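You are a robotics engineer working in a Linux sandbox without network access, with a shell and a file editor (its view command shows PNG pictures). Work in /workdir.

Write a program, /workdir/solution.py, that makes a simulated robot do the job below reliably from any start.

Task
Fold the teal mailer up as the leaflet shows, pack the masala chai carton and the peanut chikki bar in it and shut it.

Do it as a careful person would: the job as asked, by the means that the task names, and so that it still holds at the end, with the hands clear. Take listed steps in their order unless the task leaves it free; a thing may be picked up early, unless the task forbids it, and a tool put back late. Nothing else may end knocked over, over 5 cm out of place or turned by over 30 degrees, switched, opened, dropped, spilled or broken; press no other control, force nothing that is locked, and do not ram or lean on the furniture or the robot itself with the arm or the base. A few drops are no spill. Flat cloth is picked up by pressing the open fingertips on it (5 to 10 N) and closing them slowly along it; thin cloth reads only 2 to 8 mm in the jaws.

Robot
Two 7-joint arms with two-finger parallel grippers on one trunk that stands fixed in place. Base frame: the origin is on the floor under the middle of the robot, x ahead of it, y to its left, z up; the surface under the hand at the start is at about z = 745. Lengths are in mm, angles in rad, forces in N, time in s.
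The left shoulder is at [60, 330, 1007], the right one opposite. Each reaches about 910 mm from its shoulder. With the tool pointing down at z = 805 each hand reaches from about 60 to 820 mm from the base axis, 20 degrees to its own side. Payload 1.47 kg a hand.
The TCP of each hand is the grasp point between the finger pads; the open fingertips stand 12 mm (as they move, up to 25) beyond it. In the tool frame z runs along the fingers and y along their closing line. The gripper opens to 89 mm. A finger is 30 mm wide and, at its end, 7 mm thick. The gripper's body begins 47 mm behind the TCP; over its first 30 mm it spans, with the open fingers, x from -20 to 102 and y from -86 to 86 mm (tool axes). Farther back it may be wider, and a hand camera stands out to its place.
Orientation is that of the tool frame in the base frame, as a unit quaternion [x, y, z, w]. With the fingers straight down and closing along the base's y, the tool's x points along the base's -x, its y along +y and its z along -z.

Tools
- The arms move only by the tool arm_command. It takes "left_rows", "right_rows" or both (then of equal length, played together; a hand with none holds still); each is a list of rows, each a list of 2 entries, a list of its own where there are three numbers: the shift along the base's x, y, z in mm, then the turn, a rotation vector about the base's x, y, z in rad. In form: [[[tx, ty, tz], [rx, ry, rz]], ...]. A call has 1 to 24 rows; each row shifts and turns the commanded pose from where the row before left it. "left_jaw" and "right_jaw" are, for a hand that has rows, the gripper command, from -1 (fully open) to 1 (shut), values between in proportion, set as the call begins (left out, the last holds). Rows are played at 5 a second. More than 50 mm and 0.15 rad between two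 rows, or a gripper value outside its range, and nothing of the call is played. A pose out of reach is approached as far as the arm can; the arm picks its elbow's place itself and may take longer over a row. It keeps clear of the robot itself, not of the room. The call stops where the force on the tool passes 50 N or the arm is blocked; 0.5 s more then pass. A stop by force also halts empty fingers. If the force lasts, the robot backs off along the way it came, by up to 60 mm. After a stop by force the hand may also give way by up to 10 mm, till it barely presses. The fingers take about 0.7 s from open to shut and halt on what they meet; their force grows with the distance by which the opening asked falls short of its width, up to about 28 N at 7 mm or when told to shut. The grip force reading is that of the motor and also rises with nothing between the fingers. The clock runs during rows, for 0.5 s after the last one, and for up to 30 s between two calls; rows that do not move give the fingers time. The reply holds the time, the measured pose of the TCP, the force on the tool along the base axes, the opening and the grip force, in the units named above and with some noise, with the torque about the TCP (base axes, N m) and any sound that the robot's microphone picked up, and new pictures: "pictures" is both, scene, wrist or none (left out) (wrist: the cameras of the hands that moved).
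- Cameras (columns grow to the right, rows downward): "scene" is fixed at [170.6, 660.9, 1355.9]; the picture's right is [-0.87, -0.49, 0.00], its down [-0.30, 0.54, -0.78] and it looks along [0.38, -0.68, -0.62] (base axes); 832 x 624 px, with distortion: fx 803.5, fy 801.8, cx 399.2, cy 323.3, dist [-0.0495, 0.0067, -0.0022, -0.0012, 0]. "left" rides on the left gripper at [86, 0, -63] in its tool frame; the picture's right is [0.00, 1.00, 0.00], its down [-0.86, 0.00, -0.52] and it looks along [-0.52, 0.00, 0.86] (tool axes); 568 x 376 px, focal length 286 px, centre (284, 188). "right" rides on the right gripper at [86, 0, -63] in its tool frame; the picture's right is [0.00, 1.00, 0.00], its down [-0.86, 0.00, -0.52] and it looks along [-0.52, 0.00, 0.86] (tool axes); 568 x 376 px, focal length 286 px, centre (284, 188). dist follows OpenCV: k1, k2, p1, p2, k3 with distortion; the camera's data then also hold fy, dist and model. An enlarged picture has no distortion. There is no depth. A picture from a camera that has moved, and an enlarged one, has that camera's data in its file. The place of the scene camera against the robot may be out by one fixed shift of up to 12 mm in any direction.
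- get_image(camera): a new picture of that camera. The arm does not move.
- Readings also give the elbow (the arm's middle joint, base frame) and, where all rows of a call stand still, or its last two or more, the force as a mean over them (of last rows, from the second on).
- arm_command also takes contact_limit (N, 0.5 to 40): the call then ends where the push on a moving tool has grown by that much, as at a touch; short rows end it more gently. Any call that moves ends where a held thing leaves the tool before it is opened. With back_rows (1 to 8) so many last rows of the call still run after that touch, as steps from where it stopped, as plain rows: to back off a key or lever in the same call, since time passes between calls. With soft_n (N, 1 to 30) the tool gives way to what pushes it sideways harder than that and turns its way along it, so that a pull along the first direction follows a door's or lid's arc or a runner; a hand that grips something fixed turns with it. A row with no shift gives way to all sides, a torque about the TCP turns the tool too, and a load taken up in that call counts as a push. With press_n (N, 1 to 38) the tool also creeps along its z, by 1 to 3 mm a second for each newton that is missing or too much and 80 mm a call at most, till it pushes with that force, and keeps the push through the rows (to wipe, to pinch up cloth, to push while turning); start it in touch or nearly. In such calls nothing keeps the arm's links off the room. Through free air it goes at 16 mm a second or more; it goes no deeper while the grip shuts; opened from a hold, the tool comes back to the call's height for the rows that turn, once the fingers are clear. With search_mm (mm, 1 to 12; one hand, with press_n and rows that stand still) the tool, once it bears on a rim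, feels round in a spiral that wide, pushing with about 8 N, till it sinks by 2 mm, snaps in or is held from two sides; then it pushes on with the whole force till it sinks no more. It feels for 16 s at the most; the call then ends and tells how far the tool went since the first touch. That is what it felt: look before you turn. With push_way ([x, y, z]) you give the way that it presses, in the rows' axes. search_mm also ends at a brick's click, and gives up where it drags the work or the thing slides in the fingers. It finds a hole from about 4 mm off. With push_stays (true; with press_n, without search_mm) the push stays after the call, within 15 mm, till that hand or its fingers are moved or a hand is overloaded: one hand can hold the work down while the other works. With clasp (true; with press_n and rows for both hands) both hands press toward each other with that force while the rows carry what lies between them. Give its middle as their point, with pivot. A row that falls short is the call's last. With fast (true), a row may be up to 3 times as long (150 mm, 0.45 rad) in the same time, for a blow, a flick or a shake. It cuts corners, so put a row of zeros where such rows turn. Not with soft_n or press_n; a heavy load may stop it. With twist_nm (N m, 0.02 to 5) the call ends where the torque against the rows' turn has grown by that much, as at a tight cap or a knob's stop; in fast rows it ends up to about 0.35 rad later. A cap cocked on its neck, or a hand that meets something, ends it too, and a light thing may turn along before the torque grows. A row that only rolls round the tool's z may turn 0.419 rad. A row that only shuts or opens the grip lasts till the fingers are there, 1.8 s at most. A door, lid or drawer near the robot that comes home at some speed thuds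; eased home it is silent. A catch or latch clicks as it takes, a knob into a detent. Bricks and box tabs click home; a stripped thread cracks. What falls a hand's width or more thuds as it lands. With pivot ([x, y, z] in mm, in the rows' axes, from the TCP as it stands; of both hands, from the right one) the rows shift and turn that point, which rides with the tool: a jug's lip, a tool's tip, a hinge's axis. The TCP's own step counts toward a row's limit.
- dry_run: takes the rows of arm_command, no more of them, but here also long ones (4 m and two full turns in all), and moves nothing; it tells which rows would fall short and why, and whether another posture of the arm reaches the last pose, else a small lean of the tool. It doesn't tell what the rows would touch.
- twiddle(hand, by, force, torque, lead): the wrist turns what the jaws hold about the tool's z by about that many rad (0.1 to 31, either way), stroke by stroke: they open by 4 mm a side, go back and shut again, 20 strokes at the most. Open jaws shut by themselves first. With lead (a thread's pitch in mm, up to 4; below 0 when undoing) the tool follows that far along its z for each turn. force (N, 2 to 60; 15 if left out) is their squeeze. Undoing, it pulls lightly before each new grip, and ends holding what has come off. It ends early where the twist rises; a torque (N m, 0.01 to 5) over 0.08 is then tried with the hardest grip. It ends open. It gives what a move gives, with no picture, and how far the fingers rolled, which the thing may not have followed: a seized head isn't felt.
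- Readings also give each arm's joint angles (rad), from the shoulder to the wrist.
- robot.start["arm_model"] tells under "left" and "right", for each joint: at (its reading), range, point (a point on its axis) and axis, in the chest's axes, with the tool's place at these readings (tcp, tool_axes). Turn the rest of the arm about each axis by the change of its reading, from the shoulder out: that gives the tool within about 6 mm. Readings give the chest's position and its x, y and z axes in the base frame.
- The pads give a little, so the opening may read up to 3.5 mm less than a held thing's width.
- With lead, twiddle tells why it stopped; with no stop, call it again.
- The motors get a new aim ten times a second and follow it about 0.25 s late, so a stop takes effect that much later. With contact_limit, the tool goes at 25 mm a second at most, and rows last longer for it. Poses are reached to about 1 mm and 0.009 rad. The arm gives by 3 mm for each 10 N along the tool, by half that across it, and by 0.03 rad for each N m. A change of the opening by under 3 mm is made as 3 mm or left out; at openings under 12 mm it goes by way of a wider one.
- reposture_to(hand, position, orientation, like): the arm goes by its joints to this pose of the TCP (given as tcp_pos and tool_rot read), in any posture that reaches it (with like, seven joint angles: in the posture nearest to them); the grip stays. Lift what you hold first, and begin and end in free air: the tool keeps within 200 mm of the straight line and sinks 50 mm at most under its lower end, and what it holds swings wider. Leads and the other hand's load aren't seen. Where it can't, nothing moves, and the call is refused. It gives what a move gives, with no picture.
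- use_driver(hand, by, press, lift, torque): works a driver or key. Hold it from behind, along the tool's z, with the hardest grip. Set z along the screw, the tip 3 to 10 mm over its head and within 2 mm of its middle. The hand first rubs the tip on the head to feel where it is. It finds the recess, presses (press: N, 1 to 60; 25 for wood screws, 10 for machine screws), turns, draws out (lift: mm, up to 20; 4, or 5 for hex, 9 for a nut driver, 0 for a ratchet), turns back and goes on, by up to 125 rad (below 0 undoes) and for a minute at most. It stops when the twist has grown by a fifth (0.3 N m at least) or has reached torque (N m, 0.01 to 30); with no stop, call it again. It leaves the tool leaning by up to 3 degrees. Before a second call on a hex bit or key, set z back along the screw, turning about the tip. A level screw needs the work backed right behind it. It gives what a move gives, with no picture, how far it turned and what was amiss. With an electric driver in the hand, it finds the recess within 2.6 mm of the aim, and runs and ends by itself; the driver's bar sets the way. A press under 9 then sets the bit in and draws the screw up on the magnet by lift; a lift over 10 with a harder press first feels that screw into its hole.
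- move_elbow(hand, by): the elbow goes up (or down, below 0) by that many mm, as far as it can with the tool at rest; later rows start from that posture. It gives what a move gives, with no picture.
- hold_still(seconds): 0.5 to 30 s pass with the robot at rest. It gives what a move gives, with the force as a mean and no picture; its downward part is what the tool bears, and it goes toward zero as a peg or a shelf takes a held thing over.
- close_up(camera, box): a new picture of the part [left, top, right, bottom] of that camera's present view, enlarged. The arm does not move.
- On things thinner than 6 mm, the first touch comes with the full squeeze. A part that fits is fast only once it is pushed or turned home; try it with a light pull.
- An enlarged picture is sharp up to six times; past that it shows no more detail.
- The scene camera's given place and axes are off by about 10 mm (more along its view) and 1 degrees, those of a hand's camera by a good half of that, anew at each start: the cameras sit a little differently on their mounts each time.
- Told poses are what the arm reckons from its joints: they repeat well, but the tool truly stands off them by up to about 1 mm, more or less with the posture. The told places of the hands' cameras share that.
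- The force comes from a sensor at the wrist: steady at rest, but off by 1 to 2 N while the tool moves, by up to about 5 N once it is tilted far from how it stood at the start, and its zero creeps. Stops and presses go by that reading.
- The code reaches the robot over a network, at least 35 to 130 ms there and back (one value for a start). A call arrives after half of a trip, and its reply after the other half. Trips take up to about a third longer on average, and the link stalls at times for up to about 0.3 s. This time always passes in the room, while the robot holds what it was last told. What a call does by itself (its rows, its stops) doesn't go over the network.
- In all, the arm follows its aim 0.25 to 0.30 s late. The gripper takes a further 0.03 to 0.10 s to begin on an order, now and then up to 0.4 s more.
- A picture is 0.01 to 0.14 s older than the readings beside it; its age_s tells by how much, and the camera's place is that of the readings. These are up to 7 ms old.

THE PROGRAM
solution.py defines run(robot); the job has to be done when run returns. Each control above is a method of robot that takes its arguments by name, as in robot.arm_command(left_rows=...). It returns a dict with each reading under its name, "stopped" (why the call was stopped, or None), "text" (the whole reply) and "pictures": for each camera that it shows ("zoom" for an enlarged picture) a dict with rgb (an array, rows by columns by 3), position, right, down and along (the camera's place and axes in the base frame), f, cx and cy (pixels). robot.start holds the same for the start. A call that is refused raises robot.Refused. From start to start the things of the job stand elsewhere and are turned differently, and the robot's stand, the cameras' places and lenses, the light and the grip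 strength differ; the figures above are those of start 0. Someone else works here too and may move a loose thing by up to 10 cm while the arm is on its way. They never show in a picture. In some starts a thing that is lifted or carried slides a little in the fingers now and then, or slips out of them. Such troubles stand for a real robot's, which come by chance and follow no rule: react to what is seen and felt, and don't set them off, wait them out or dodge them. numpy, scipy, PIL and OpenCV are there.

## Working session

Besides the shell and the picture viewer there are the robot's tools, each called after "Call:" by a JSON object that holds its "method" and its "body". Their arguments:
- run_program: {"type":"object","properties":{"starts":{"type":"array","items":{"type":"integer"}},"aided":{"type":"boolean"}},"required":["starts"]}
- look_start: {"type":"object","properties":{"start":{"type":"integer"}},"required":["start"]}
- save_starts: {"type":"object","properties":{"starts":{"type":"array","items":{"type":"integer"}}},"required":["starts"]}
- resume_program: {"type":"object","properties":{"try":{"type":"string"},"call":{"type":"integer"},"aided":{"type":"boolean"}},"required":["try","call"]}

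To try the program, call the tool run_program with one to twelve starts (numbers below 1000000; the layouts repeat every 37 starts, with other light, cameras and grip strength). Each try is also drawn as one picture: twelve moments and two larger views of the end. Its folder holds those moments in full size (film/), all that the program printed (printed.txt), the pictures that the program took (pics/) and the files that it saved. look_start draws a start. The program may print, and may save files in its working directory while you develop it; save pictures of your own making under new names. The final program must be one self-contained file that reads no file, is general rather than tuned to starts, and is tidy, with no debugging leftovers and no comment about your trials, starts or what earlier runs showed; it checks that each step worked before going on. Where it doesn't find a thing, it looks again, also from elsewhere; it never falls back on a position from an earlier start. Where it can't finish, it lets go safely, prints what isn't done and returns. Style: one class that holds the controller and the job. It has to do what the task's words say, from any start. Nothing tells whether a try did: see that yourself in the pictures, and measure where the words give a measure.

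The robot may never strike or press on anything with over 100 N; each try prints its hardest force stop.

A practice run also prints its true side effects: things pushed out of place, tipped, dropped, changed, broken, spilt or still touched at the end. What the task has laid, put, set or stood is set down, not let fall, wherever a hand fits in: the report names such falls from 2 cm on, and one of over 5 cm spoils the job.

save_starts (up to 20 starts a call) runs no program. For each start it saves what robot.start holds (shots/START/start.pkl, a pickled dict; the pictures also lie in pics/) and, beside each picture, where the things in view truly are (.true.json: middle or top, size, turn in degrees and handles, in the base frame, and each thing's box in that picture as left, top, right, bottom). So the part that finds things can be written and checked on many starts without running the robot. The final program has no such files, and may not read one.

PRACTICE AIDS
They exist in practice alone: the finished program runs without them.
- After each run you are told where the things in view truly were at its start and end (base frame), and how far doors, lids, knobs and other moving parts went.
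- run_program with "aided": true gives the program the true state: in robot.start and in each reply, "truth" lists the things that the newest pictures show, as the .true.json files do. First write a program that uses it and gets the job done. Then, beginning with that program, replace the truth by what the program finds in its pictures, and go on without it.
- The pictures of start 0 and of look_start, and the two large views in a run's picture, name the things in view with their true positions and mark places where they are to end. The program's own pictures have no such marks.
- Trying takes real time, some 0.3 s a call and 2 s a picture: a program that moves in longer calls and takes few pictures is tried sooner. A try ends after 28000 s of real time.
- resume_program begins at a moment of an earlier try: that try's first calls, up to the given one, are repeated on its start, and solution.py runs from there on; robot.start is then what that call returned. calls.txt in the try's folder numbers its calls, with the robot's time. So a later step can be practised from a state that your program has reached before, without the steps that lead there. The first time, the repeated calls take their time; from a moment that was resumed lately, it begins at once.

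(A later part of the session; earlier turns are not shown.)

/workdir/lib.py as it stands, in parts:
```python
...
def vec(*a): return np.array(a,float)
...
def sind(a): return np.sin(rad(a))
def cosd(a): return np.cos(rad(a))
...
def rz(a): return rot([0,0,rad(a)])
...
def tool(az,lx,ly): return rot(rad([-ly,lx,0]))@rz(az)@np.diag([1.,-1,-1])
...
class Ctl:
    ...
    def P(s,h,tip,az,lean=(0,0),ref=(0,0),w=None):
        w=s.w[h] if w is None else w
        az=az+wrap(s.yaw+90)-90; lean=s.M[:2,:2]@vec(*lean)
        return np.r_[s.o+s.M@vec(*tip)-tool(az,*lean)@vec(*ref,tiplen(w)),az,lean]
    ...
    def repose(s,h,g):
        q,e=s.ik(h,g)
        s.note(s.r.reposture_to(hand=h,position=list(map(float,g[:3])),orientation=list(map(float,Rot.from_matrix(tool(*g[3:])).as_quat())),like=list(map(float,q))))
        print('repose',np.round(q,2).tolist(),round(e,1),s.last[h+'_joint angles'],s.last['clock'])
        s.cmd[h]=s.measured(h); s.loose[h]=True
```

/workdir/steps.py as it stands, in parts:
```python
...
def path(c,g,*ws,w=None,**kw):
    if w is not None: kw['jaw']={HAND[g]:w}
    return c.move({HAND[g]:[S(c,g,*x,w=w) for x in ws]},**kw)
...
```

View /workdir/runs/028_start11/film.png

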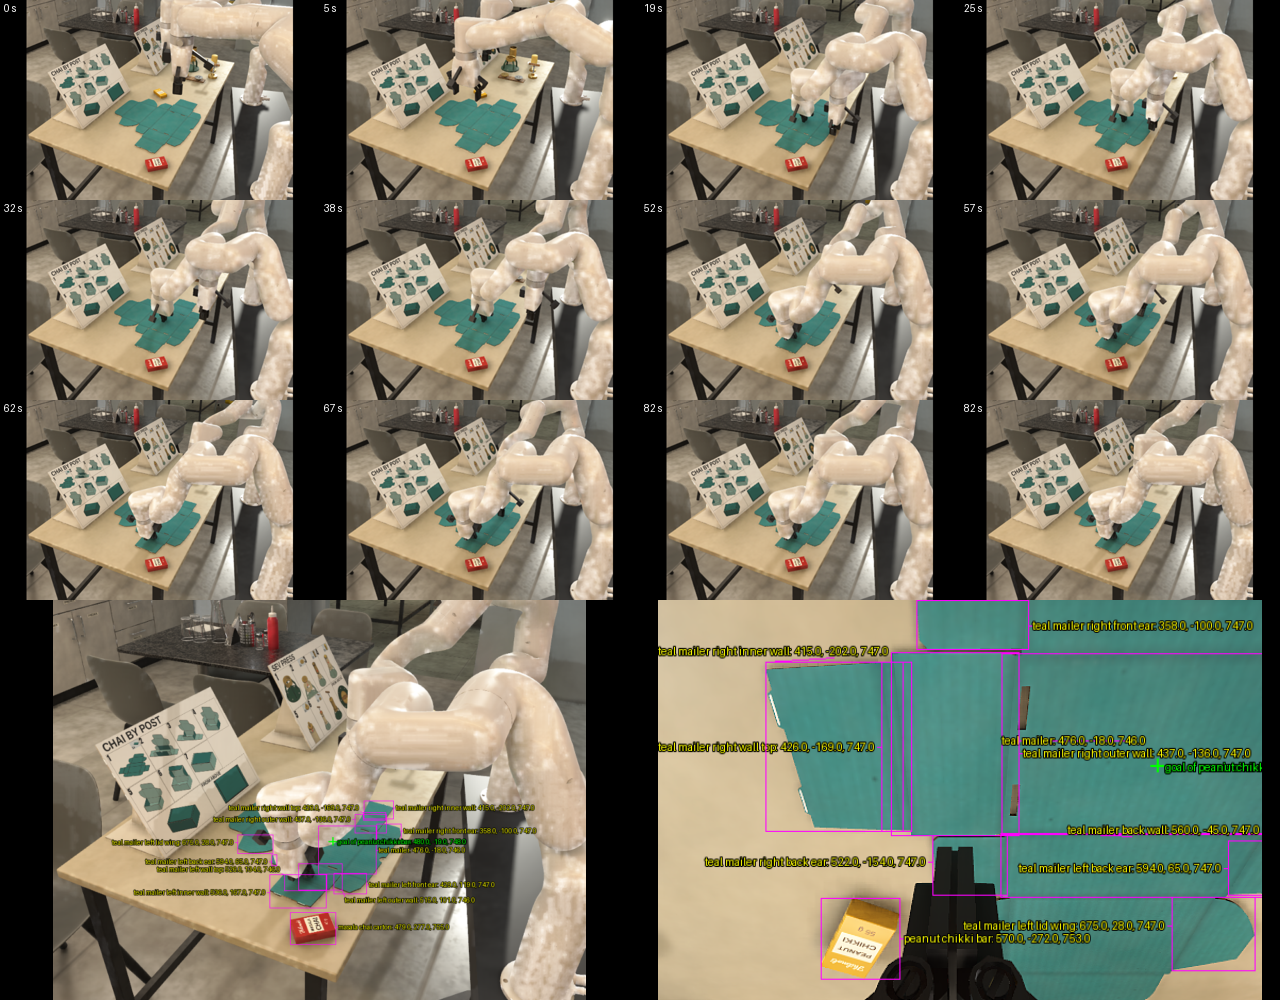

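```bash
cd /workdir && ls && cat lib.py && cat steps.py && cat mk.sh
```

```text
geo.py
last.sh
lib.py
lib0.py
lib1.py
mk.sh
pics
rect.py
runs
shots
solution.py
start0
steps.py
top.py
v
import numpy as np, cv2, pickle, time
from scipy.spatial.transform import Rotation as Rot
np.set_printoptions(precision=1,suppress=True,linewidth=200)
L,R='left','right'
HANDS=(L,R)
rad=np.radians
def vec(*a): return np.array(a,float)
def unit(v): v=np.asarray(v,float); return v/np.linalg.norm(v)
def sind(a): return np.sin(rad(a))
def cosd(a): return np.cos(rad(a))
def wrap(a): return (a+180)%360-180
def rot(v): return Rot.from_rotvec(np.asarray(v,float)).as_matrix()
def rz(a): return rot([0,0,rad(a)])
def tiplen(w): return np.sqrt(55**2-(w/2-9)**2)-29.9
def tool(az,lx,ly): return rot(rad([-ly,lx,0]))@rz(az)@np.diag([1.,-1,-1])
def wall(a,r,x=0,sg=-1): return vec(x,sg*(56.5+r*cosd(a)+1.4*sind(a)),1.4+r*sind(a)-1.4*cosd(a))
SHORT={'front wall':'F','back wall':'B','lid':'lid','tuck flap':'flap'}
for sd in HANDS:
    for k,v in {'outer wall':'O','wall top':'T','inner wall':'I','front ear':'fe','back ear':'be','lid wing':'w'}.items(): SHORT[sd+' '+k]=sd[0]+v
class Ctl:
    def __init__(s,robot):
        s.r=robot; s.t0=time.time(); s.T={}; s.note(robot.start); s.frame()
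        s.w={h:s.last[h+'_opening'] for h in HANDS}
        s.cmd={h:s.measured(h) for h in HANDS}; s.loose={h:True for h in HANDS}
    def note(s,r):
        s.last={**getattr(s,'last',{}),**r}; s.now=[]
        with open('q.txt','a') as f: print(s.last['clock'],*[x for h in HANDS for k in ('_joint angles','_tcp_pos','_tool_rot') for x in s.last[h+k]],file=f)
        for t in r.get('truth',[]): s.T[t['name']]=t; s.now.append(t['name'])
    def frame(s):
        m=s.T['teal mailer']; s.o=vec(*m['centre'][:2],745); s.yaw=m['yaw']
        piv={'F':(0,-56.5),'B':(0,56.5),'rO':(93.4,0),'lO':(-93.4,0)}; flat=lambda k:abs(s.ang(k))<3
        if flat('B'): piv.update(rbe=(90,88.7),lbe=(-90,88.7),lid=(0,119.8),rw=(82.3,172.7),lw=(-82.3,172.7),flap=(0,229.4))
        if flat('F'): piv.update(rfe=(90,-88.7),lfe=(-90,-88.7))
        for k,g in(('r',1),('l',-1)):
            if flat(k+'O'): piv.update({k+'T':(156.3*g,0),k+'I':(163.1*g,0)})
        pairs=[(complex(*piv[SHORT[n[12:]]]),complex(*s.T[n]['pivot'][:2])) for n in s.now if SHORT.get(n[12:]) in piv]+[(0,complex(*m['centre'][:2]))]
        a,b=np.array(pairs).T; z=np.exp(1j*rad(s.yaw))*150**2+((b-b.mean())*np.conj(a-a.mean())).sum(); z/=abs(z); o=b.mean()-z*a.mean()
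        s.o=vec(o.real,o.imag,745); s.yaw=np.degrees(np.angle(z))
        s.M=rz(s.yaw)
    def measured(s,h):
        p=vec(*s.last[h+'_tcp_pos']); Q=Rot.from_quat(s.last[h+'_tool_rot']).as_matrix()
        up=-Q[:,2]; n=np.hypot(*up[:2]); lean=up[:2]/max(n,1e-9)*np.degrees(np.arctan2(n,up[2]))
        x=rot(rad([-lean[1],lean[0],0])).T@Q[:,0]
        az=np.degrees(np.arctan2(x[1],x[0]))
        fore=p+200*up-s.last[h+'_elbow']
        guess=np.degrees(np.arctan2(fore[1],fore[0])+s.last[h+'_joint angles'][6]*(1 if h==L else -1))
        return np.r_[p,guess+wrap(az-guess),lean]
    def P(s,h,tip,az,lean=(0,0),ref=(0,0),w=None):
        w=s.w[h] if w is None else w
        az=az+wrap(s.yaw+90)-90; lean=s.M[:2,:2]@vec(*lean)
        return np.r_[s.o+s.M@vec(*tip)-tool(az,*lean)@vec(*ref,tiplen(w)),az,lean]
    def pt(s,h,ref=(0,0)):
        m=s.measured(h); return s.M.T@(m[:3]+tool(*m[3:])@vec(*ref,tiplen(max(0,s.last[h+'_opening'])))-s.o)
    def force(s,h): return s.M.T@vec(*s.last[h+'_wrist_force'])
    def send(s,rows,jaw={},**kw):
        for h,w in jaw.items(): kw[h+'_jaw']=float(np.clip(1-2*w/88.9,-1,1)); s.w[h]=w
        s.note(s.r.arm_command(**{h+'_rows':[[list(map(float,d)),list(map(float,t))] for d,t in v] for h,v in rows.items()},**kw))
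        extra=[l[:170] for l in s.last['text'].split('\n') if not l.startswith(('clock','left_','right_','chest')) and 'joints allow' not in l and 'as was asked' not in l]
        if extra: print('   !',extra)
        if s.last['stopped'] or 'out of reach' in s.last['text'] or 'press_n' in kw:
            for h in rows: s.cmd[h]=s.measured(h); s.loose[h]=True
        return s.last['stopped']
    def move(s,paths,step=45,astep=8,jaw={},dwell=0,**kw):
        rows={h:[] for h in paths}
        for h in paths:
            if s.loose[h] and np.linalg.norm(s.force(h))<1.2: s.cmd[h]=s.measured(h); s.loose[h]=False
        for i in range(max(map(len,paths.values()))):
            goal={h:v[min(i,len(v)-1)] for h,v in paths.items()}
            k=int(np.ceil(max(max(1,np.linalg.norm((g-s.cmd[h])[:3])/step,np.linalg.norm((g-s.cmd[h])[3:])/astep) for h,g in goal.items())))
            for h,g in goal.items():
                q=np.linspace(s.cmd[h],g,k+1); s.cmd[h]=g
                rows[h]+=[(b[:3]-a[:3],Rot.from_matrix(tool(*b[3:])@tool(*a[3:]).T).as_rotvec()) for a,b in zip(q,q[1:])]
        for h in rows: rows[h]+=[(np.zeros(3),np.zeros(3))]*dwell
        n=len(rows[h]); pics=kw.pop('pictures',None)
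        for i in range(0,n,24):
            if pics and i+24>=n: kw['pictures']=pics
            if s.send({h:v[i:i+24] for h,v in rows.items()},jaw,**kw): break
        return s.last['stopped']
    def go(s,h,tips,az,lean=(0,0),ref=(0,0),w=None,**kw):
        if w is not None: kw['jaw']={h:w}
        return s.move({h:[s.P(h,t,az,lean,ref,w) for t in np.atleast_2d(tips)]},**kw)
    def by(s,h,*ds,**kw):
        if s.loose[h] and np.linalg.norm(s.force(h))<1.2: s.cmd[h]=s.measured(h); s.loose[h]=False
        return s.move({h:[s.cmd[h]+np.r_[s.M@vec(*d),0,0,0] for d in ds]},**kw)
    def press(s,h,n,way,rows=6,ds=(),**kw):
        z=np.zeros(3)
        return s.send({h:[(z,z)]*rows+[(s.M@vec(*d),z) for d in ds]},press_n=n,push_way=list(map(float,s.M@unit(way))),**kw)
    def jaw(s,h,w,n=2,**kw): return s.send({h:[(np.zeros(3),np.zeros(3))]*n},{h:w},**kw)
    def hold(s,h,n=30,side=(0,0)):
        r=s.measured(h)[:3]-[60,330 if h==L else -330,0]; r[2]=0
        s.way=s.M.T@(-0.35*unit(r)-[0,0,1])+vec(*side,0)
        s.press(h,n,s.way,8,push_stays=True)
    def lift(s,h,d=25):
        up=-12*getattr(s,'way',vec(-0.2,-0.28,-1))
        s.cmd[h]=s.measured(h); s.loose[h]=False; s.by(h,up,up+(0,0,d)); s.loose[h]=True
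    def wait(s,t): s.note(s.r.hold_still(seconds=t))
    def look(s,cam='scene'): s.note(s.r.get_image(camera=cam))
    def angles(s):
        return ' '.join(f"{SHORT[n[12:]]}={s.T[n]['now']:.0f}" for n in sorted(s.now) if n[12:] in SHORT and abs(s.T[n]['now'])>0.6)
    def say(s,tag,h=None,ref=(0,0)):
        m=s.T['teal mailer']
        print(tag,f"t={s.last['clock']}",f"{h[0]}:{s.pt(h,ref)} F{s.force(h)} w{s.last[h+'_opening']}" if h else '','|',s.angles(),'|',(s.M.T@(vec(*m['centre'])-s.o))[:2],round(m['yaw']-s.yaw),m['tilt'] or '')
    def ang(s,k):
        for n,v in SHORT.items():
            if v==k: return s.T.get('teal mailer '+n,{}).get('now',0)
    def fk(s,h,q):
        m=s.r.start['arm_model'][h] if 'arm_model' in s.r.start else pickle.loads(MODEL)[h]
        Q,t=np.eye(3),np.zeros(3); pts,axs=[],[]
        for p,a,d in zip(m['point'],m['axis'],q-vec(*m['at'])):
            pts.append(Q@p+t); axs.append(Q@a); turn=rot(axs[-1]*d)
            Q,t=turn@Q,turn@(t-pts[-1])+pts[-1]
        p=Q@m['tcp']+t
        J=np.array([np.r_[np.cross(a,p-o),200*a] for a,o in zip(axs,pts)]).T
        return p+s.last['chest position'],Q@np.array(m['tool_axes']).T,J
    def ik(s,h,g):
        sg=-1 if h==L else 1
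        az=np.degrees(np.arctan2(g[1]+330*sg,g[0]-60))
        q=vec(sg*rad(az),0,0,1.7,0,1.4,sg*rad(az-g[3]))
        for _ in range(40):
            p,Q,J=s.fk(h,q); e=np.r_[g[:3]-p,200*Rot.from_matrix(tool(*g[3:])@Q.T).as_rotvec()]
            J[:,2]=0; d=J.T@np.linalg.solve(J@J.T+25*np.eye(6),e); q+=d*min(1,0.4/np.abs(d).max())
        return q,np.linalg.norm(e)
    def repose(s,h,g):
        q,e=s.ik(h,g)
        s.note(s.r.reposture_to(hand=h,position=list(map(float,g[:3])),orientation=list(map(float,Rot.from_matrix(tool(*g[3:])).as_quat())),like=list(map(float,q))))
        print('repose',np.round(q,2).tolist(),round(e,1),s.last[h+'_joint angles'],s.last['clock'])
        s.cmd[h]=s.measured(h); s.loose[h]=True
HAND={1:R,-1:L}
def S(c,g,tip,az,lean=(0,0),ref=(0,0),w=None):
    return c.P(HAND[g],(tip[0]*g,tip[1],tip[2]),az if g>0 else 180-az,(lean[0]*g,lean[1]),(ref[0],ref[1]*g),w)
def path(c,g,*ws,w=None,**kw):
    if w is not None: kw['jaw']={HAND[g]:w}
    return c.move({HAND[g]:[S(c,g,*x,w=w) for x in ws]},**kw)
def hold(c,g,xy,az,lean,ref=(0,0),via=(),n=30):
    path(c,g,*via,((*xy,6),az,lean,ref),w=0); c.hold(HAND[g],n)
def catch(c,g,e,d,az,ref,N,arc,w):
    h=HAND[g]; m=vec(g,1,1); d=vec(*d,0); e=vec(*e,0)
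    path(c,g,(e-6*d+[0,0,25],az,(0,0),ref),(e-6*d+[0,0,2],az,(0,0),ref),w=w)
    c.press(h,4,(0,0,-1),7); c.say('table',h,ref)
    c.press(h,N,d*m+[0,0,-0.05],7); c.say('edge',h,ref)
    c.press(h,N,d*m,0,np.diff(arc,axis=0)*m); c.say('up',h,ref)
def front(c):
    c.repose(L,c.P(L,(-200,0,250),180)); c.repose(R,c.P(R,(120,-100,250),260))
    hold(c,-1,(15,25),0,(15,0),(14.7,0),[((30,25,120),0,(15,0))],34); c.look(L); c.frame()
    ref=(-14.7,0)
    catch(c,1,(0,-119.5),(0,1),270,ref,12,[wall(a,63) for a in [0,3,9,16,24,32]],40)
    path(c,1,*[(wall(a,r),270,(0,-np.interp(a,[40,100,145],[0,20,8])),ref) for a,r in [(42,60),(55,57),(70,54),(90,53),(110,53),(125,53),(142,53)]])
    c.press(R,15,(0,0.5,-0.866),24); c.say('press',R,ref)
    path(c,1,*[(wall(a,53),270,(0,-8),ref) for a in (125,100,70)],((0,-110,100),270),((100,0,130),270)); c.say('rel',R,ref)
def back(c,g):
    h,o=HAND[g],HAND[-g]; ref=(14.7,0)
    path(c,g,((103,220,80),250.3,(0,0),ref),w=16); c.look(h); c.frame()
    catch(c,g,(103,215.1),(-0.337,-0.941),250.3,ref,6,[wall(a,158.6,0,1) for a in [0,3,9,16,23,30,36]],16)
    c.wait(1); c.by(h,(5*g,45,-10)); c.say('rel',h,ref)
    path(c,g,((108,228,30),270,(25,0),ref),w=0)
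    path(c,g,*[(wall(a,r,103,1)-[0,0,dz],270,(l,0),ref) for a,r,dz,l in [(16,157,18,25),(25,156,20,25),(35,155,20,27),(45,155,20,30),(60,156,20,30),(75,157,22,30),(95,132,0,30)]],step=25,dwell=5); c.say('95',h,ref)
    path(c,g,((103,110,125),270,(30,0),ref),((108,185,100),270,(30,0),ref)); c.say('rel',h,ref)
    c.lift(o,40)
    hold(c,-g,(138,5),90,(25,0),(0,4),[((0,0,110),0,(15,0)),((138,5,110),90,(25,0))],25); c.look(o); c.frame(); c.say('hold',o)
    path(c,g,((103,140,112),270,(30,0),ref),*[(wall(a,r,x,1),270,(32,0),ref) for a,r,x in [(75,132,103),(90,130,100),(105,128,100),(120,120,92),(130,100,76),(141,85,70)]],step=25); c.say('140',h,ref)
    c.press(h,8,(0,-0.5,-0.866),24); c.say('press',h,ref)
    path(c,g,*[(wall(a,r,x,1),270,(32,0),ref) for a,r,x in [(130,100,80),(118,122,95),(100,128,100),(85,130,103),(68,130,108)]],((200,110,130),270,(32,0)),((200,0,130),270,(20,0)),step=25,pictures='scene'); c.say('rel',h,ref)
def ear(c,g,e):
    def at(phi,z,lean,rho=32):
        u=vec(cosd(phi),-e*sind(phi),0); n=vec(-sind(phi),-e*cosd(phi),0)
        return (vec(90,e*(56.5+0.15*z),z)+rho*u-n*(14.7*abs(n[1])+6*abs(n[0])+1.4),270,(lean,0))
    big=45 if e>0 else 10
    p=at(-22,20,big)
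    path(c,g,((185,e*40,90),270,(big,0)),((175,p[0][1],60),270,(big,0)),p,at(15,22,big),at(45,26,big*0.75),at(70,28,big*0.4),at(95,26,5),at(120,20,0),at(140,14,0),at(160,12,0),w=0,step=25,dwell=15); c.say('ear',HAND[g])
    path(c,g,at(140,14,0),at(120,20,0),at(95,26,0),at(80,26,0),((125,e*10,90),270),step=25); c.say('rel',HAND[g])
#!/bin/bash
cat lib.py steps.py - > solution.py
```

View /workdir/start0/pics/000_scene.png

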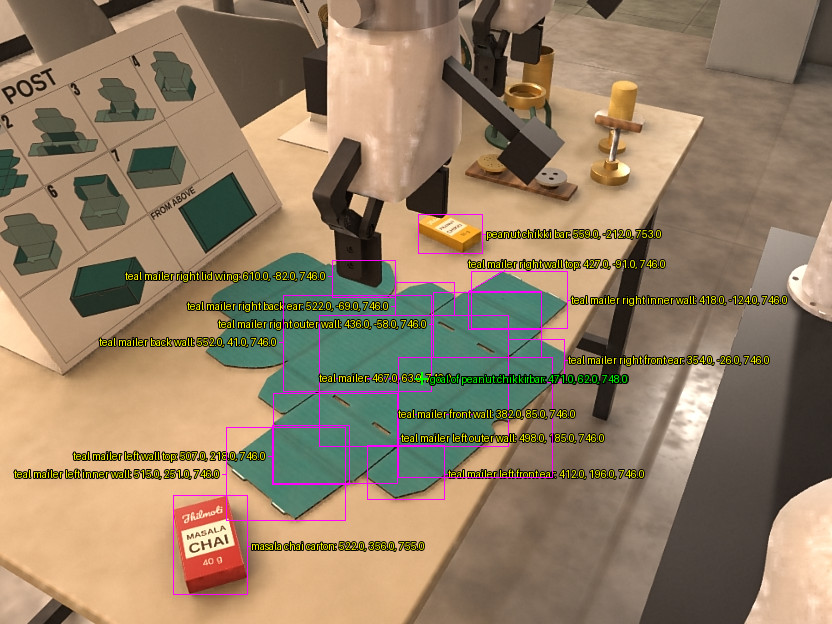

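```bash
cd /workdir && cat runs/028_start11/printed.txt | head -30; cat runs/028_start11/calls.txt | head -20; python3 -c "
import pickle
s=pickle.load(open('shots/11/start.pkl','rb'))
print(s['arm_model'])"
./mk.sh <<'EOF'
def rows_to(a,b,k):
    q=np.linspace(a,b,k+1)
    return [[list(map(float,y[:3]-x[:3])),list(map(float,Rot.from_matrix(tool(*y[3:])@tool(*x[3:]).T).as_rotvec()))] for x,y in zip(q,q[1:])]
def run(robot):
    c=Ctl(robot); c.o=vec(480,0,745); c.yaw=-90; c.M=rz(-90)
    c.repose(L,c.P(L,(-200,0,250),180)); c.repose(R,c.P(R,(200,-100,250),260))
    path(c,1,((250,-100,150),270),w=0)
    for az,lean in [(0,(0,0)),(90,(30,0))]:
        path(c,-1,((0,25,150),az,lean),w=0)
        for a in (-90,-45,0,45):
            p0=c.P(R,(300*cosd(a),25+300*sind(a)*(0.8 if a==-90 else 1),150),270); p1=c.P(R,(0,25,150),270)
            r=robot.dry_run(right_rows=rows_to(c.cmd[R],p0,3)+rows_to(p0,p1,20))
            print(az,lean,a,{k:v for k,v in r.items() if k!='pictures'})
EOF
```

```text
repose [0.32, 0.09, 0.0, 1.81, 0.0, 1.23, 1.56] 0.0 [0.347, 0.094, -0.03, 1.812, 0.003, 1.236, 1.557] 5.3
repose [0.69, -0.38, 0.0, 2.3, 0.0, 1.22, -1.95] 0.0 [0.681, -0.382, 0.007, 2.304, 0.002, 1.218, -1.948] 7.7
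table t=16.9 r:[  -0.2 -124.6    0.2] F[1.4 0.  4.5] w40.8 |  | [0.3 0.4] 0 
edge t=18.9 r:[  -1.9 -119.    -0.1] F[  1.8 -12.    8.8] w40.8 |  | [0.3 0.4] 0 
   ! ["right hand out of reach, approached as far as the arm can: row 4 (row 4: the arm would meet the robot's body; short by 7.0 mm and 0.0 rad)"]
up t=21.2 r:[   0.3 -114.9   14.4] F[ 0.1 -7.8 -2.1] w40.4 | F=12 | [0.6 2.6] 1 
   ! ['right hand out of reach, approached as far as the arm can: row 1 (row 1: the arm would meet the other arm; short by 29.0 mm and 0.017 rad)']
   ! ["right hand out of reach, approached as far as the arm can: row 1 (row 1: the arm would meet the robot's body; short by 0.0 mm and 0.0 rad)"]
press t=23.0 r:[   0.2 -114.1   13.6] F[ 1.5 -8.7 -1.5] w40.4 | F=11 | [0.3 3.6] 1 
   ! ['right hand out of reach, approached as far as the arm can: row 1 (row 1: the arm would meet the other arm; short by 44.0 mm and 0.07 rad)']
rel t=23.8 r:[   0.2 -114.    13.6] F[ 1.3 -8.7 -1.1] w40.4 | F=11 | [0.3 3.6] 1 
   ! ['right hand out of reach, approached as far as the arm can: row 1 (row 1: the arm would meet the other arm; short by 43.0 mm and 0.035 rad)']
   ! ['right hand out of reach, approached as far as the arm can: row 1 (row 1: the arm would meet the other arm; short by 42.0 mm and 0.035 rad)']
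table t=27.9 r:[  -2.2 -138.9    3.1] F[ 1.6 -0.2  3.6] w16.3 |  | [0.1 0.5] 0 
edge t=29.9 r:[  -5.6 -144.9    3.3] F[0.1 2.  3.2] w16.3 |  | [0.1 0.5] 0 
up t=31.7 r:[  -9.7 -187.9   94.6] F[ 0.2 -0.  -0.3] w16.3 |  | [0.1 0.5] 0 
rel t=34.4 r:[  -4.5 -145.    85.1] F[ 0.2  0.1 -0.1] w16.3 |  | [0.1 0.5] 0 
   ! ['right hand out of reach, approached as far as the arm can: row 1 (row 1: the arm would meet the other arm; short by 44.0 mm and 0.052 rad)']
   ! ['right hand out of reach, approached as far as the arm can: row 1 (row 1: the arm would meet the other arm; short by 24.0 mm and 0.035 rad)']
95 t=38.3 r:[  -4.2 -215.    95.8] F[ 0.3 -0.1 -0.6] w0.0 |  | [0.1 0.5] 0 
rel t=40.9 r:[107.8 185.2  99.4] F[ 0.1 -0.6 -0.1] w0.0 |  | [0.1 0.5] 0 
hold t=48.2 l:[-135.2    6.4    2.7] F[ 1.3 -3.4 27.8] w0.0 |  | [0.2 0.2] 0 
140 t=51.7 r:[69.7 -8.8 55.6] F[ 0.3 -0.3  0.1] w0.0 |  | [0.2 0.2] 0 
press t=57.1 r:[ 70.  -37.9   4.1] F[0.5 2.1 8.1] w0.0 |  | [0.2 0.2] 0 
rel t=62.0 r:[200.6 -16.6 126.2] F[ 0.2 -0.  -0.7] w0.0 |  | [0.2 0.2] 0 
ear t=69.4 r:[ 65.2 -31.3  12.4] F[ 0.4  0.5 -0.3] w0.0 |  | [0.2 0.2] 0 
rel t=71.4 r:[124.2  -9.9  89.6] F[ 0.2  0.2 -0.2] w0.0 |  | [0.2 0.2] 0 
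ear t=80.0 r:[64.4 31.1 12.2] F[ 0.3  0.2 -0.3] w0.0 |  | [0.2 0.2] 0 
rel t=82.1 r:[124.1  10.   90.5] F[0.3 0.1 0.1] w0.0 |  | [0.2 0.2] 0 
1 5.3 s reposture_to
2 7.7 s reposture_to
3 9.9 s arm_command
4 12.1 s arm_command
5 12.2 s get_image
6 14.9 s arm_command
7 16.9 s arm_command
8 18.9 s arm_command
9 21.2 s arm_command
10 21.9 s arm_command
11 23.0 s arm_command
12 23.8 s arm_command
13 25.1 s arm_command
14 25.1 s get_image
15 25.9 s arm_command
16 27.9 s arm_command
17 29.9 s arm_command
18 31.7 s arm_command
19 33.4 s hold_still
20 34.4 s arm_command
{'left': {'at': [1.25123, -0.48782, -0.70302, 2.05041, -0.31015, 1.48091, -2.50542], 'range': [[-3.05433, 3.05433], [-2.02458, 2.05949], [-3.05433, 3.05433], [-0.05236, 3.15905], [-3.05433, 3.05433], [-1.65806, 3.10669], [-3.05433, 3.05433]], 'point': [[60.0, 330.0, 0.0], [60.0, 330.0, 0.0], [16.9, 460.4, 258.8], [60.2, 437.5, 277.6], [353.7, 249.4, 320.1], [353.7, 249.4, 320.1], [414.8, 204.3, 223.1]], 'axis': [[0.0, 0.0, -1.0], [0.9494, 0.3141, 0.0], [0.1472, -0.445, -0.8833], [0.5448, 0.7819, -0.3031], [-0.8003, 0.5927, 0.0904], [0.5952, 0.8036, 0.0009], [0.0, -0.0011, 1.0]], 'slides': [False, False, False, False, False, False, False], 'tcp': [414.8, 204.5, 73.3], 'tool_axes': [[-1.0, 0.0014, 0.0], [0.0014, 1.0, 0.0011], [0.0, 0.0011, -1.0]]}, 'right': {'at': [1.90433, -0.77144, -1.42506, 1.89962, -0.77004, 1.43536, -2.47505], 'range': [[-3.05433, 3.05433], [-2.02458, 2.05949], [-3.05433, 3.05433], [-0.05236, 3.15905], [-3.05433, 3.05433], [-1.65806, 3.10669], [-3.05433, 3.05433]], 'point': [[60.0, -330.0, 0.0], [60.0, -330.0, 0.0], [126.9, -523.0, 210.1], [174.2, -500.8, 215.4], [480.2, -328.8, 224.0], [480.2, -328.8, 224.0], [539.9, -281.9, 127.0]], 'axis': [[0.0, 0.0, 1.0], [-0.9449, -0.3275, 0.0], [0.2283, -0.6587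, 0.717], [-0.3695, 0.6227, 0.6897], [0.7788, 0.6125, -0.1357], [-0.6182, 0.786, -0.0001], [-0.0005, -0.0005, -1.0]], 'slides': [False, False, False, False, False, False, False], 'tcp': [539.8, -281.9, -22.8], 'tool_axes': [[-1.0, 0.0001, 0.0005], [0.0001, 1.0, -0.0005], [-0.0005, -0.0005, -1.0]]}}
```

Call:
{"method": "run_program", "body": {"starts": [11], "aided": true}}

```text
start 11: the program ran to its end; ended at 15 s after 13 calls; force stops 0; side effects: none; picture: runs/029_start11/film.png
truly, at the start (base frame, mm): teal mailer middle [475.0, -18.0, 746.0], turned -109.0 degrees; masala chai carton middle [479.0, 277.0, 755.0], turned -63.0 degrees; teal mailer inside top [479.0, -19.0, 748.0], turned -109.0 degrees; peanut chikki bar middle [570.0, -272.0, 753.0], turned -136.0 degrees; teal mailer right lid wing middle [606.0, -174.0, 746.0], turned to 0.0 degrees (shut 90.0, open 0.0); teal mailer right back ear middle [519.0, -154.0, 746.0], turned to 0.0 degrees (shut 90.0, open 0.0); teal mailer right inner wall middle [412.0, -201.0, 746.0], turned to 0.0 degrees (shut 90.0, open 0.0); teal mailer right wall top middle [423.0, -169.0, 746.0], turned to 0.0 degrees (shut 90.0, open 0.0); teal mailer right outer wall middle [434.0, -136.0, 746.0], turned to -0.0 degrees (shut 90.0, open 0.0); teal mailer lid middle [640.0, -74.0, 746.0], turned to -0.0 degrees (shut 90.0, open 0.0); brass sev die middle [458.0, -519.0, 767.0], turned -13.0 degrees; teal mailer back wall middle [558.0, -46.0, 746.0], turned to -0.0 degrees (shut 90.0, open 0.0); teal mailer left front ear middle [430.0, 119.0, 746.0], turned to -0.0 degrees (shut 90.0, open 0.0); teal mailer tuck flap middle [718.0, -101.0, 746.0], turned to -0.0 degrees (shut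 90.0, open 0.0); die rest middle [414.0, -509.0, 755.0], turned -103.0 degrees; steel gathiya die middle [369.0, -498.0, 767.0], turned -13.0 degrees
truly, at the end (base frame, mm): teal mailer middle [475.0, -18.0, 746.0], turned -109.0 degrees; masala chai carton middle [479.0, 277.0, 755.0], turned -63.0 degrees; teal mailer inside top [479.0, -19.0, 748.0], turned -109.0 degrees; peanut chikki bar middle [570.0, -272.0, 753.0], turned -136.0 degrees; teal mailer right inner wall middle [412.0, -201.0, 746.0], turned to 0.0 degrees (shut 90.0, open 0.0); teal mailer back wall middle [558.0, -46.0, 746.0], turned to -0.0 degrees (shut 90.0, open 0.0); teal mailer left outer wall middle [515.0, 101.0, 746.0], turned to -0.0 degrees (shut 90.0, open 0.0); teal mailer right wall top middle [423.0, -169.0, 746.0], turned to 0.0 degrees (shut 90.0, open 0.0); teal mailer left back ear middle [594.0, 63.0, 746.0], turned to 0.0 degrees (shut 90.0, open 0.0); teal mailer front wall middle [392.0, 11.0, 746.0], turned to 0.0 degrees (shut 90.0, open 0.0); teal mailer left wall top middle [527.0, 134.0, 746.0], turned to 0.0 degrees (shut 90.0, open 0.0); teal mailer right outer wall middle [434.0, -136.0, 746.0], turned to -0.0 degrees (shut 90.0, open 0.0); teal mailer left front ear middle [430.0, 119.0, 746.0], turned to -0.0 degrees (shut 90.0, open 0.0); teal mailer left inner wall middle [538.0, 166.0, 746.0], turned to 0.0 degrees (shut 90.0, open 0.0); teal mailer right front ear middle [355.0, -98.0, 746.0], turned to -0.0 degrees (shut 90.0, open 0.0); teal mailer lid middle [640.0, -74.0, 746.0], turned to -0.0 degrees (shut 90.0, open 0.0)
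truly, parts that move: teal mailer right lid wing turns from 90 (shut) to 0 (open) degrees: 0 at the start, 0 to 0 on the way, 0 at the end; teal mailer right back ear turns from 90 (shut) to 0 (open) degrees: 0 at the start, 0 to 0 on the way, 0 at the end; teal mailer right inner wall turns from 90 (shut) to 0 (open) degrees: 0 at the start, 0 to 0 on the way, 0 at the end; teal mailer right wall top turns from 90 (shut) to 0 (open) degrees: 0 at the start, 0 to 0 on the way, 0 at the end; teal mailer right outer wall turns from 90 (shut) to 0 (open) degrees: -0 at the start, -0 to -0 on the way, -0 at the end; teal mailer lid turns from 90 (shut) to 0 (open) degrees: -0 at the start, -0 to -0 on the way, -0 at the end; teal mailer back wall turns from 90 (shut) to 0 (open) degrees: -0 at the start, -0 to -0 on the way, -0 at the end; teal mailer left front ear turns from 90 (shut) to 0 (open) degrees: -0 at the start, -0 to -0 on the way, -0 at the end
, 'yaw': -136.0, 'tilt': 0, 'foot_top_z': [745.0, 762.0]}, {'name': 'teal mailer right inner wall', 'centre': [412.0, -201.0, 746.0], 'handles': [[404.0, -223.0, 746.0]], 'moves': 'turns', 'axis': [-0.95, 0.32, 0.0], 'pivot': [422.0, -172.0, 746.0], 'now': 0.0, 'shut_open': [90.0, 0.0]}, {'name': 'teal mailer back wall', 'centre': [558.0, -46.0, 746.0], 'moves': 'turns', 'axis': [-0.32, -0.95, 0.0], 'pivot': [528.0, -36.0, 746.0], 'now': -0.0, 'shut_open': [90.0, 0.0]}, {'name': 'teal mailer left outer wall', 'centre': [515.0, 101.0, 746.0], 'moves': 'turns', 'axis': [0.95, -0.32, 0.0], 'pivot': [505.0, 71.0, 746.0], 'now': -0.0, 'shut_open': [90.0, 0.0]}, {'name': 'teal mailer right wall top', 'centre': [423.0, -169.0, 746.0], 'moves': 'turns', 'axis': [-0.95, 0.32, 0.0], 'pivot': [424.0, -165.0, 746.0], 'now': 0.0, 'shut_open':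 [90.0, 0.0]}, {'name': 'teal mailer left back ear', 'centre': [594.0, 63.0, 746.0], 'handles': [[597.0, 83.0, 746.0]], 'moves': 'turns', 'axis': [0.95, -0.32, 0.0], 'pivot': [588.0, 39.0, 746.0], 'now': 0.0, 'shut_open': [90.0, 0.0]}, {'name': 'teal mailer front wall', 'centre': [392.0, 11.0, 746.0], 'moves': 'turns', 'axis': [0.32, 0.95, 0.0], 'pivot': [421.0, 1.0, 746.0], 'now': 0.0, 'shut_open': [90.0, 0.0]}, {'name': 'teal mailer left wall top', 'centre': [527.0, 134.0, 746.0], 'moves': 'turns', 'axis': [0.95, -0.32, 0.0], 'pivot': [525.0, 130.0, 746.0], 'now': 0.0, 'shut_open': [90.0, 0.0]}, {'name': 'teal mailer right outer wall', 'centre': [434.0, -136.0, 746.0], 'moves': 'turns', 'axis': [-0.95, 0.32, 0.0], 'pivot': [444.0, -106.0, 746.0], 'now': -0.0, 'shut_open': [90.0, 0.0]}, {'name': 'teal mailer left front ear', 'centre': [430.0, 119.0, 746.0], 'handles': [[440.0, 136.0, 746.0]], 'moves': 'turns', 'axis': [0.95, -0.32, 0.0], 'pivot': [420.0, 96.0, 746.0], 'now': -0.0, 'shut_open': [90.0, 0.0]}, {'name': 'teal mailer left inner wall', 'centre': [538.0, 166.0, 746.0], 'handles': [[545.0, 188.0, 746.0]], 'moves': 'turns', 'axis': [0.95, -0.32, 0.0], 'pivot': [528.0, 137.0, 746.0], 'now': 0.0, 'shut_open': [90.0, 0.0]}, {'name': 'teal mailer right front ear', 'centre': [355.0, -98.0, 746.0], 'handles': [[353.0, -118.0, 746.0]], 'moves': 'turns', 'axis': [-0.95, 0.32, 0.0], 'pivot': [362.0, -74.0, 746.0], 'now': -0.0, 'shut_open': [90.0, 0.0]}, {'name': 'teal mailer lid', 'centre': [640.0, -74.0, 746.0], 'moves': 'turns', 'axis': [-0.32, -0.95, 0.0], 'pivot': [588.0, -56.0, 746.0], 'now': -0.0, 'shut_open': [90.0, 0.0]}]}
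```

```bash
cd /workdir && python3 - <<'EOF'
import re
for l in open('runs/029_start11/printed.txt'):
    i=l.find("'truth'")
    print(l[:i][:900] if i>0 else l[:300])
EOF
cat runs/028_start11/q.txt | sed -n 7,12p
```

```text
repose [0.3, -0.12, 0.0, 2.06, -0.0, 1.2, 1.87] 0.0 [0.421, -0.124, -0.113, 2.061, -0.017, 1.203, 1.888] 5.7

repose [0.39, -0.45, 0.0, 2.35, 0.0, 1.23, -2.58] 0.0 [0.4, -0.447, -0.012, 2.354, -0.005, 1.236, -2.574] 8.2

0 (0, 0) -90 {'stopped': None, 'text': 'right hand would fall short: row 12, 13, 14, 15, 16, 17, 18, 19, 20, 21, 22, 23 (row 12: the arm would meet the other arm; short by 13.0 mm and 0.0 rad; no clear posture reaches the last pose from here; it does with the tool turned by [0.367, 0.367, 0.0] rad about the base axes)', 'right hand would fall short': 'row 12, 13, 14, 15, 16, 17, 18, 19, 20, 21, 22, 23 (row 12: the arm would meet the other arm; short by 13.0 mm and 0.0 rad; no clear posture reaches the last pose from here; it does with the tool turned by [0.367, 0.367, 0.0] rad about the base axes)', 
0 (0, 0) -45 {'stopped': None, 'text': 'right hand would fall short: row 18, 19, 20, 21, 22, 23 (row 18: the arm would meet the other arm; short by 8.0 mm and 0.0 rad; no clear posture reaches the last pose from here; it does with the tool turned by [0.367, 0.367, 0.0] rad about the base axes)', 'right hand would fall short': 'row 18, 19, 20, 21, 22, 23 (row 18: the arm would meet the other arm; short by 8.0 mm and 0.0 rad; no clear posture reaches the last pose from here; it does with the tool turned by [0.367, 0.367, 0.0] rad about the base axes)', 
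0 (0, 0) 0 {'stopped': None, 'text': 'right hand would fall short: row 19, 20, 21, 22, 23 (row 19: the arm would meet the other arm; short by 15.0 mm and 0.0 rad; no clear posture reaches the last pose from here; it does with the tool turned by [0.367, 0.367, 0.0] rad about the base axes)', 'right hand would fall short': 'row 19, 20, 21, 22, 23 (row 19: the arm would meet the other arm; short by 15.0 mm and 0.0 rad; no clear posture reaches the last pose from here; it does with the tool turned by [0.367, 0.367, 0.0] rad about the base axes)', 
0 (0, 0) 45 {'stopped': None, 'text': 'right hand would fall short: row 18, 19, 20, 21, 22, 23 (row 18: the arm would meet the other arm; short by 4.0 mm and 0.0 rad; no clear posture reaches the last pose from here; it does with the tool turned by [0.367, 0.367, 0.0] rad about the base axes)', 'right hand would fall short': 'row 18, 19, 20, 21, 22, 23 (row 18: the arm would meet the other arm; short by 4.0 mm and 0.0 rad; no clear posture reaches the last pose from here; it does with the tool turned by [0.367, 0.367, 0.0] rad about the base axes)', 
90 (30, 0) -90 {'stopped': None, 'text': 'every row is in reach', 'every row is in reach': '', 
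90 (30, 0) -45 {'stopped': None, 'text': 'every row is in reach', 'every row is in reach': '', 
90 (30, 0) 0 {'stopped': None, 'text': 'every row is in reach', 'every row is in reach': '', 
90 (30, 0) 45 {'stopped': None, 'text': 'every row is in reach', 'every row is in reach': '', 
14.9 0.482 0.531 0.136 1.96 0.328 0.583 1.564 499.8 -17.8 774.0 0.808 0.574 -0.098 0.089 0.775 0.304 0.12 2.299 -0.07 0.541 -1.861 343.7 27.2 771.2 0.164 0.986 0.001 0.001
16.9 0.482 0.531 0.136 1.96 0.328 0.583 1.564 499.8 -17.8 774.0 0.808 0.574 -0.098 0.089 0.777 0.311 0.12 2.297 -0.073 0.539 -1.857 343.0 27.8 769.1 0.165 0.986 0.0 0.001
18.9 0.482 0.531 0.136 1.958 0.328 0.581 1.564 499.8 -17.8 774.0 0.808 0.575 -0.098 0.089 0.757 0.321 0.126 2.279 -0.065 0.55 -1.883 349.0 27.5 768.9 0.162 0.987 0.0 -0.004
21.2 0.483 0.534 0.133 1.953 0.325 0.583 1.569 501.5 -18.4 774.2 0.807 0.575 -0.097 0.089 0.019 0.435 0.852 2.25 -0.52 0.672 -1.574 352.3 24.1 783.5 0.16 0.987 -0.002 -0.006
21.9 0.483 0.534 0.133 1.953 0.325 0.583 1.567 501.6 -18.4 774.2 0.807 0.575 -0.097 0.089 0.019 0.435 0.853 2.25 -0.52 0.672 -1.574 352.4 24.1 783.5 0.16 0.987 -0.002 -0.006
23.0 0.483 0.534 0.133 1.953 0.325 0.581 1.567 501.8 -18.4 774.2 0.807 0.575 -0.097 0.089 -0.147 0.552 1.03 2.232 -0.709 0.745 -1.447 353.1 23.8 782.7 0.159 0.987 -0.001 -0.006
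```

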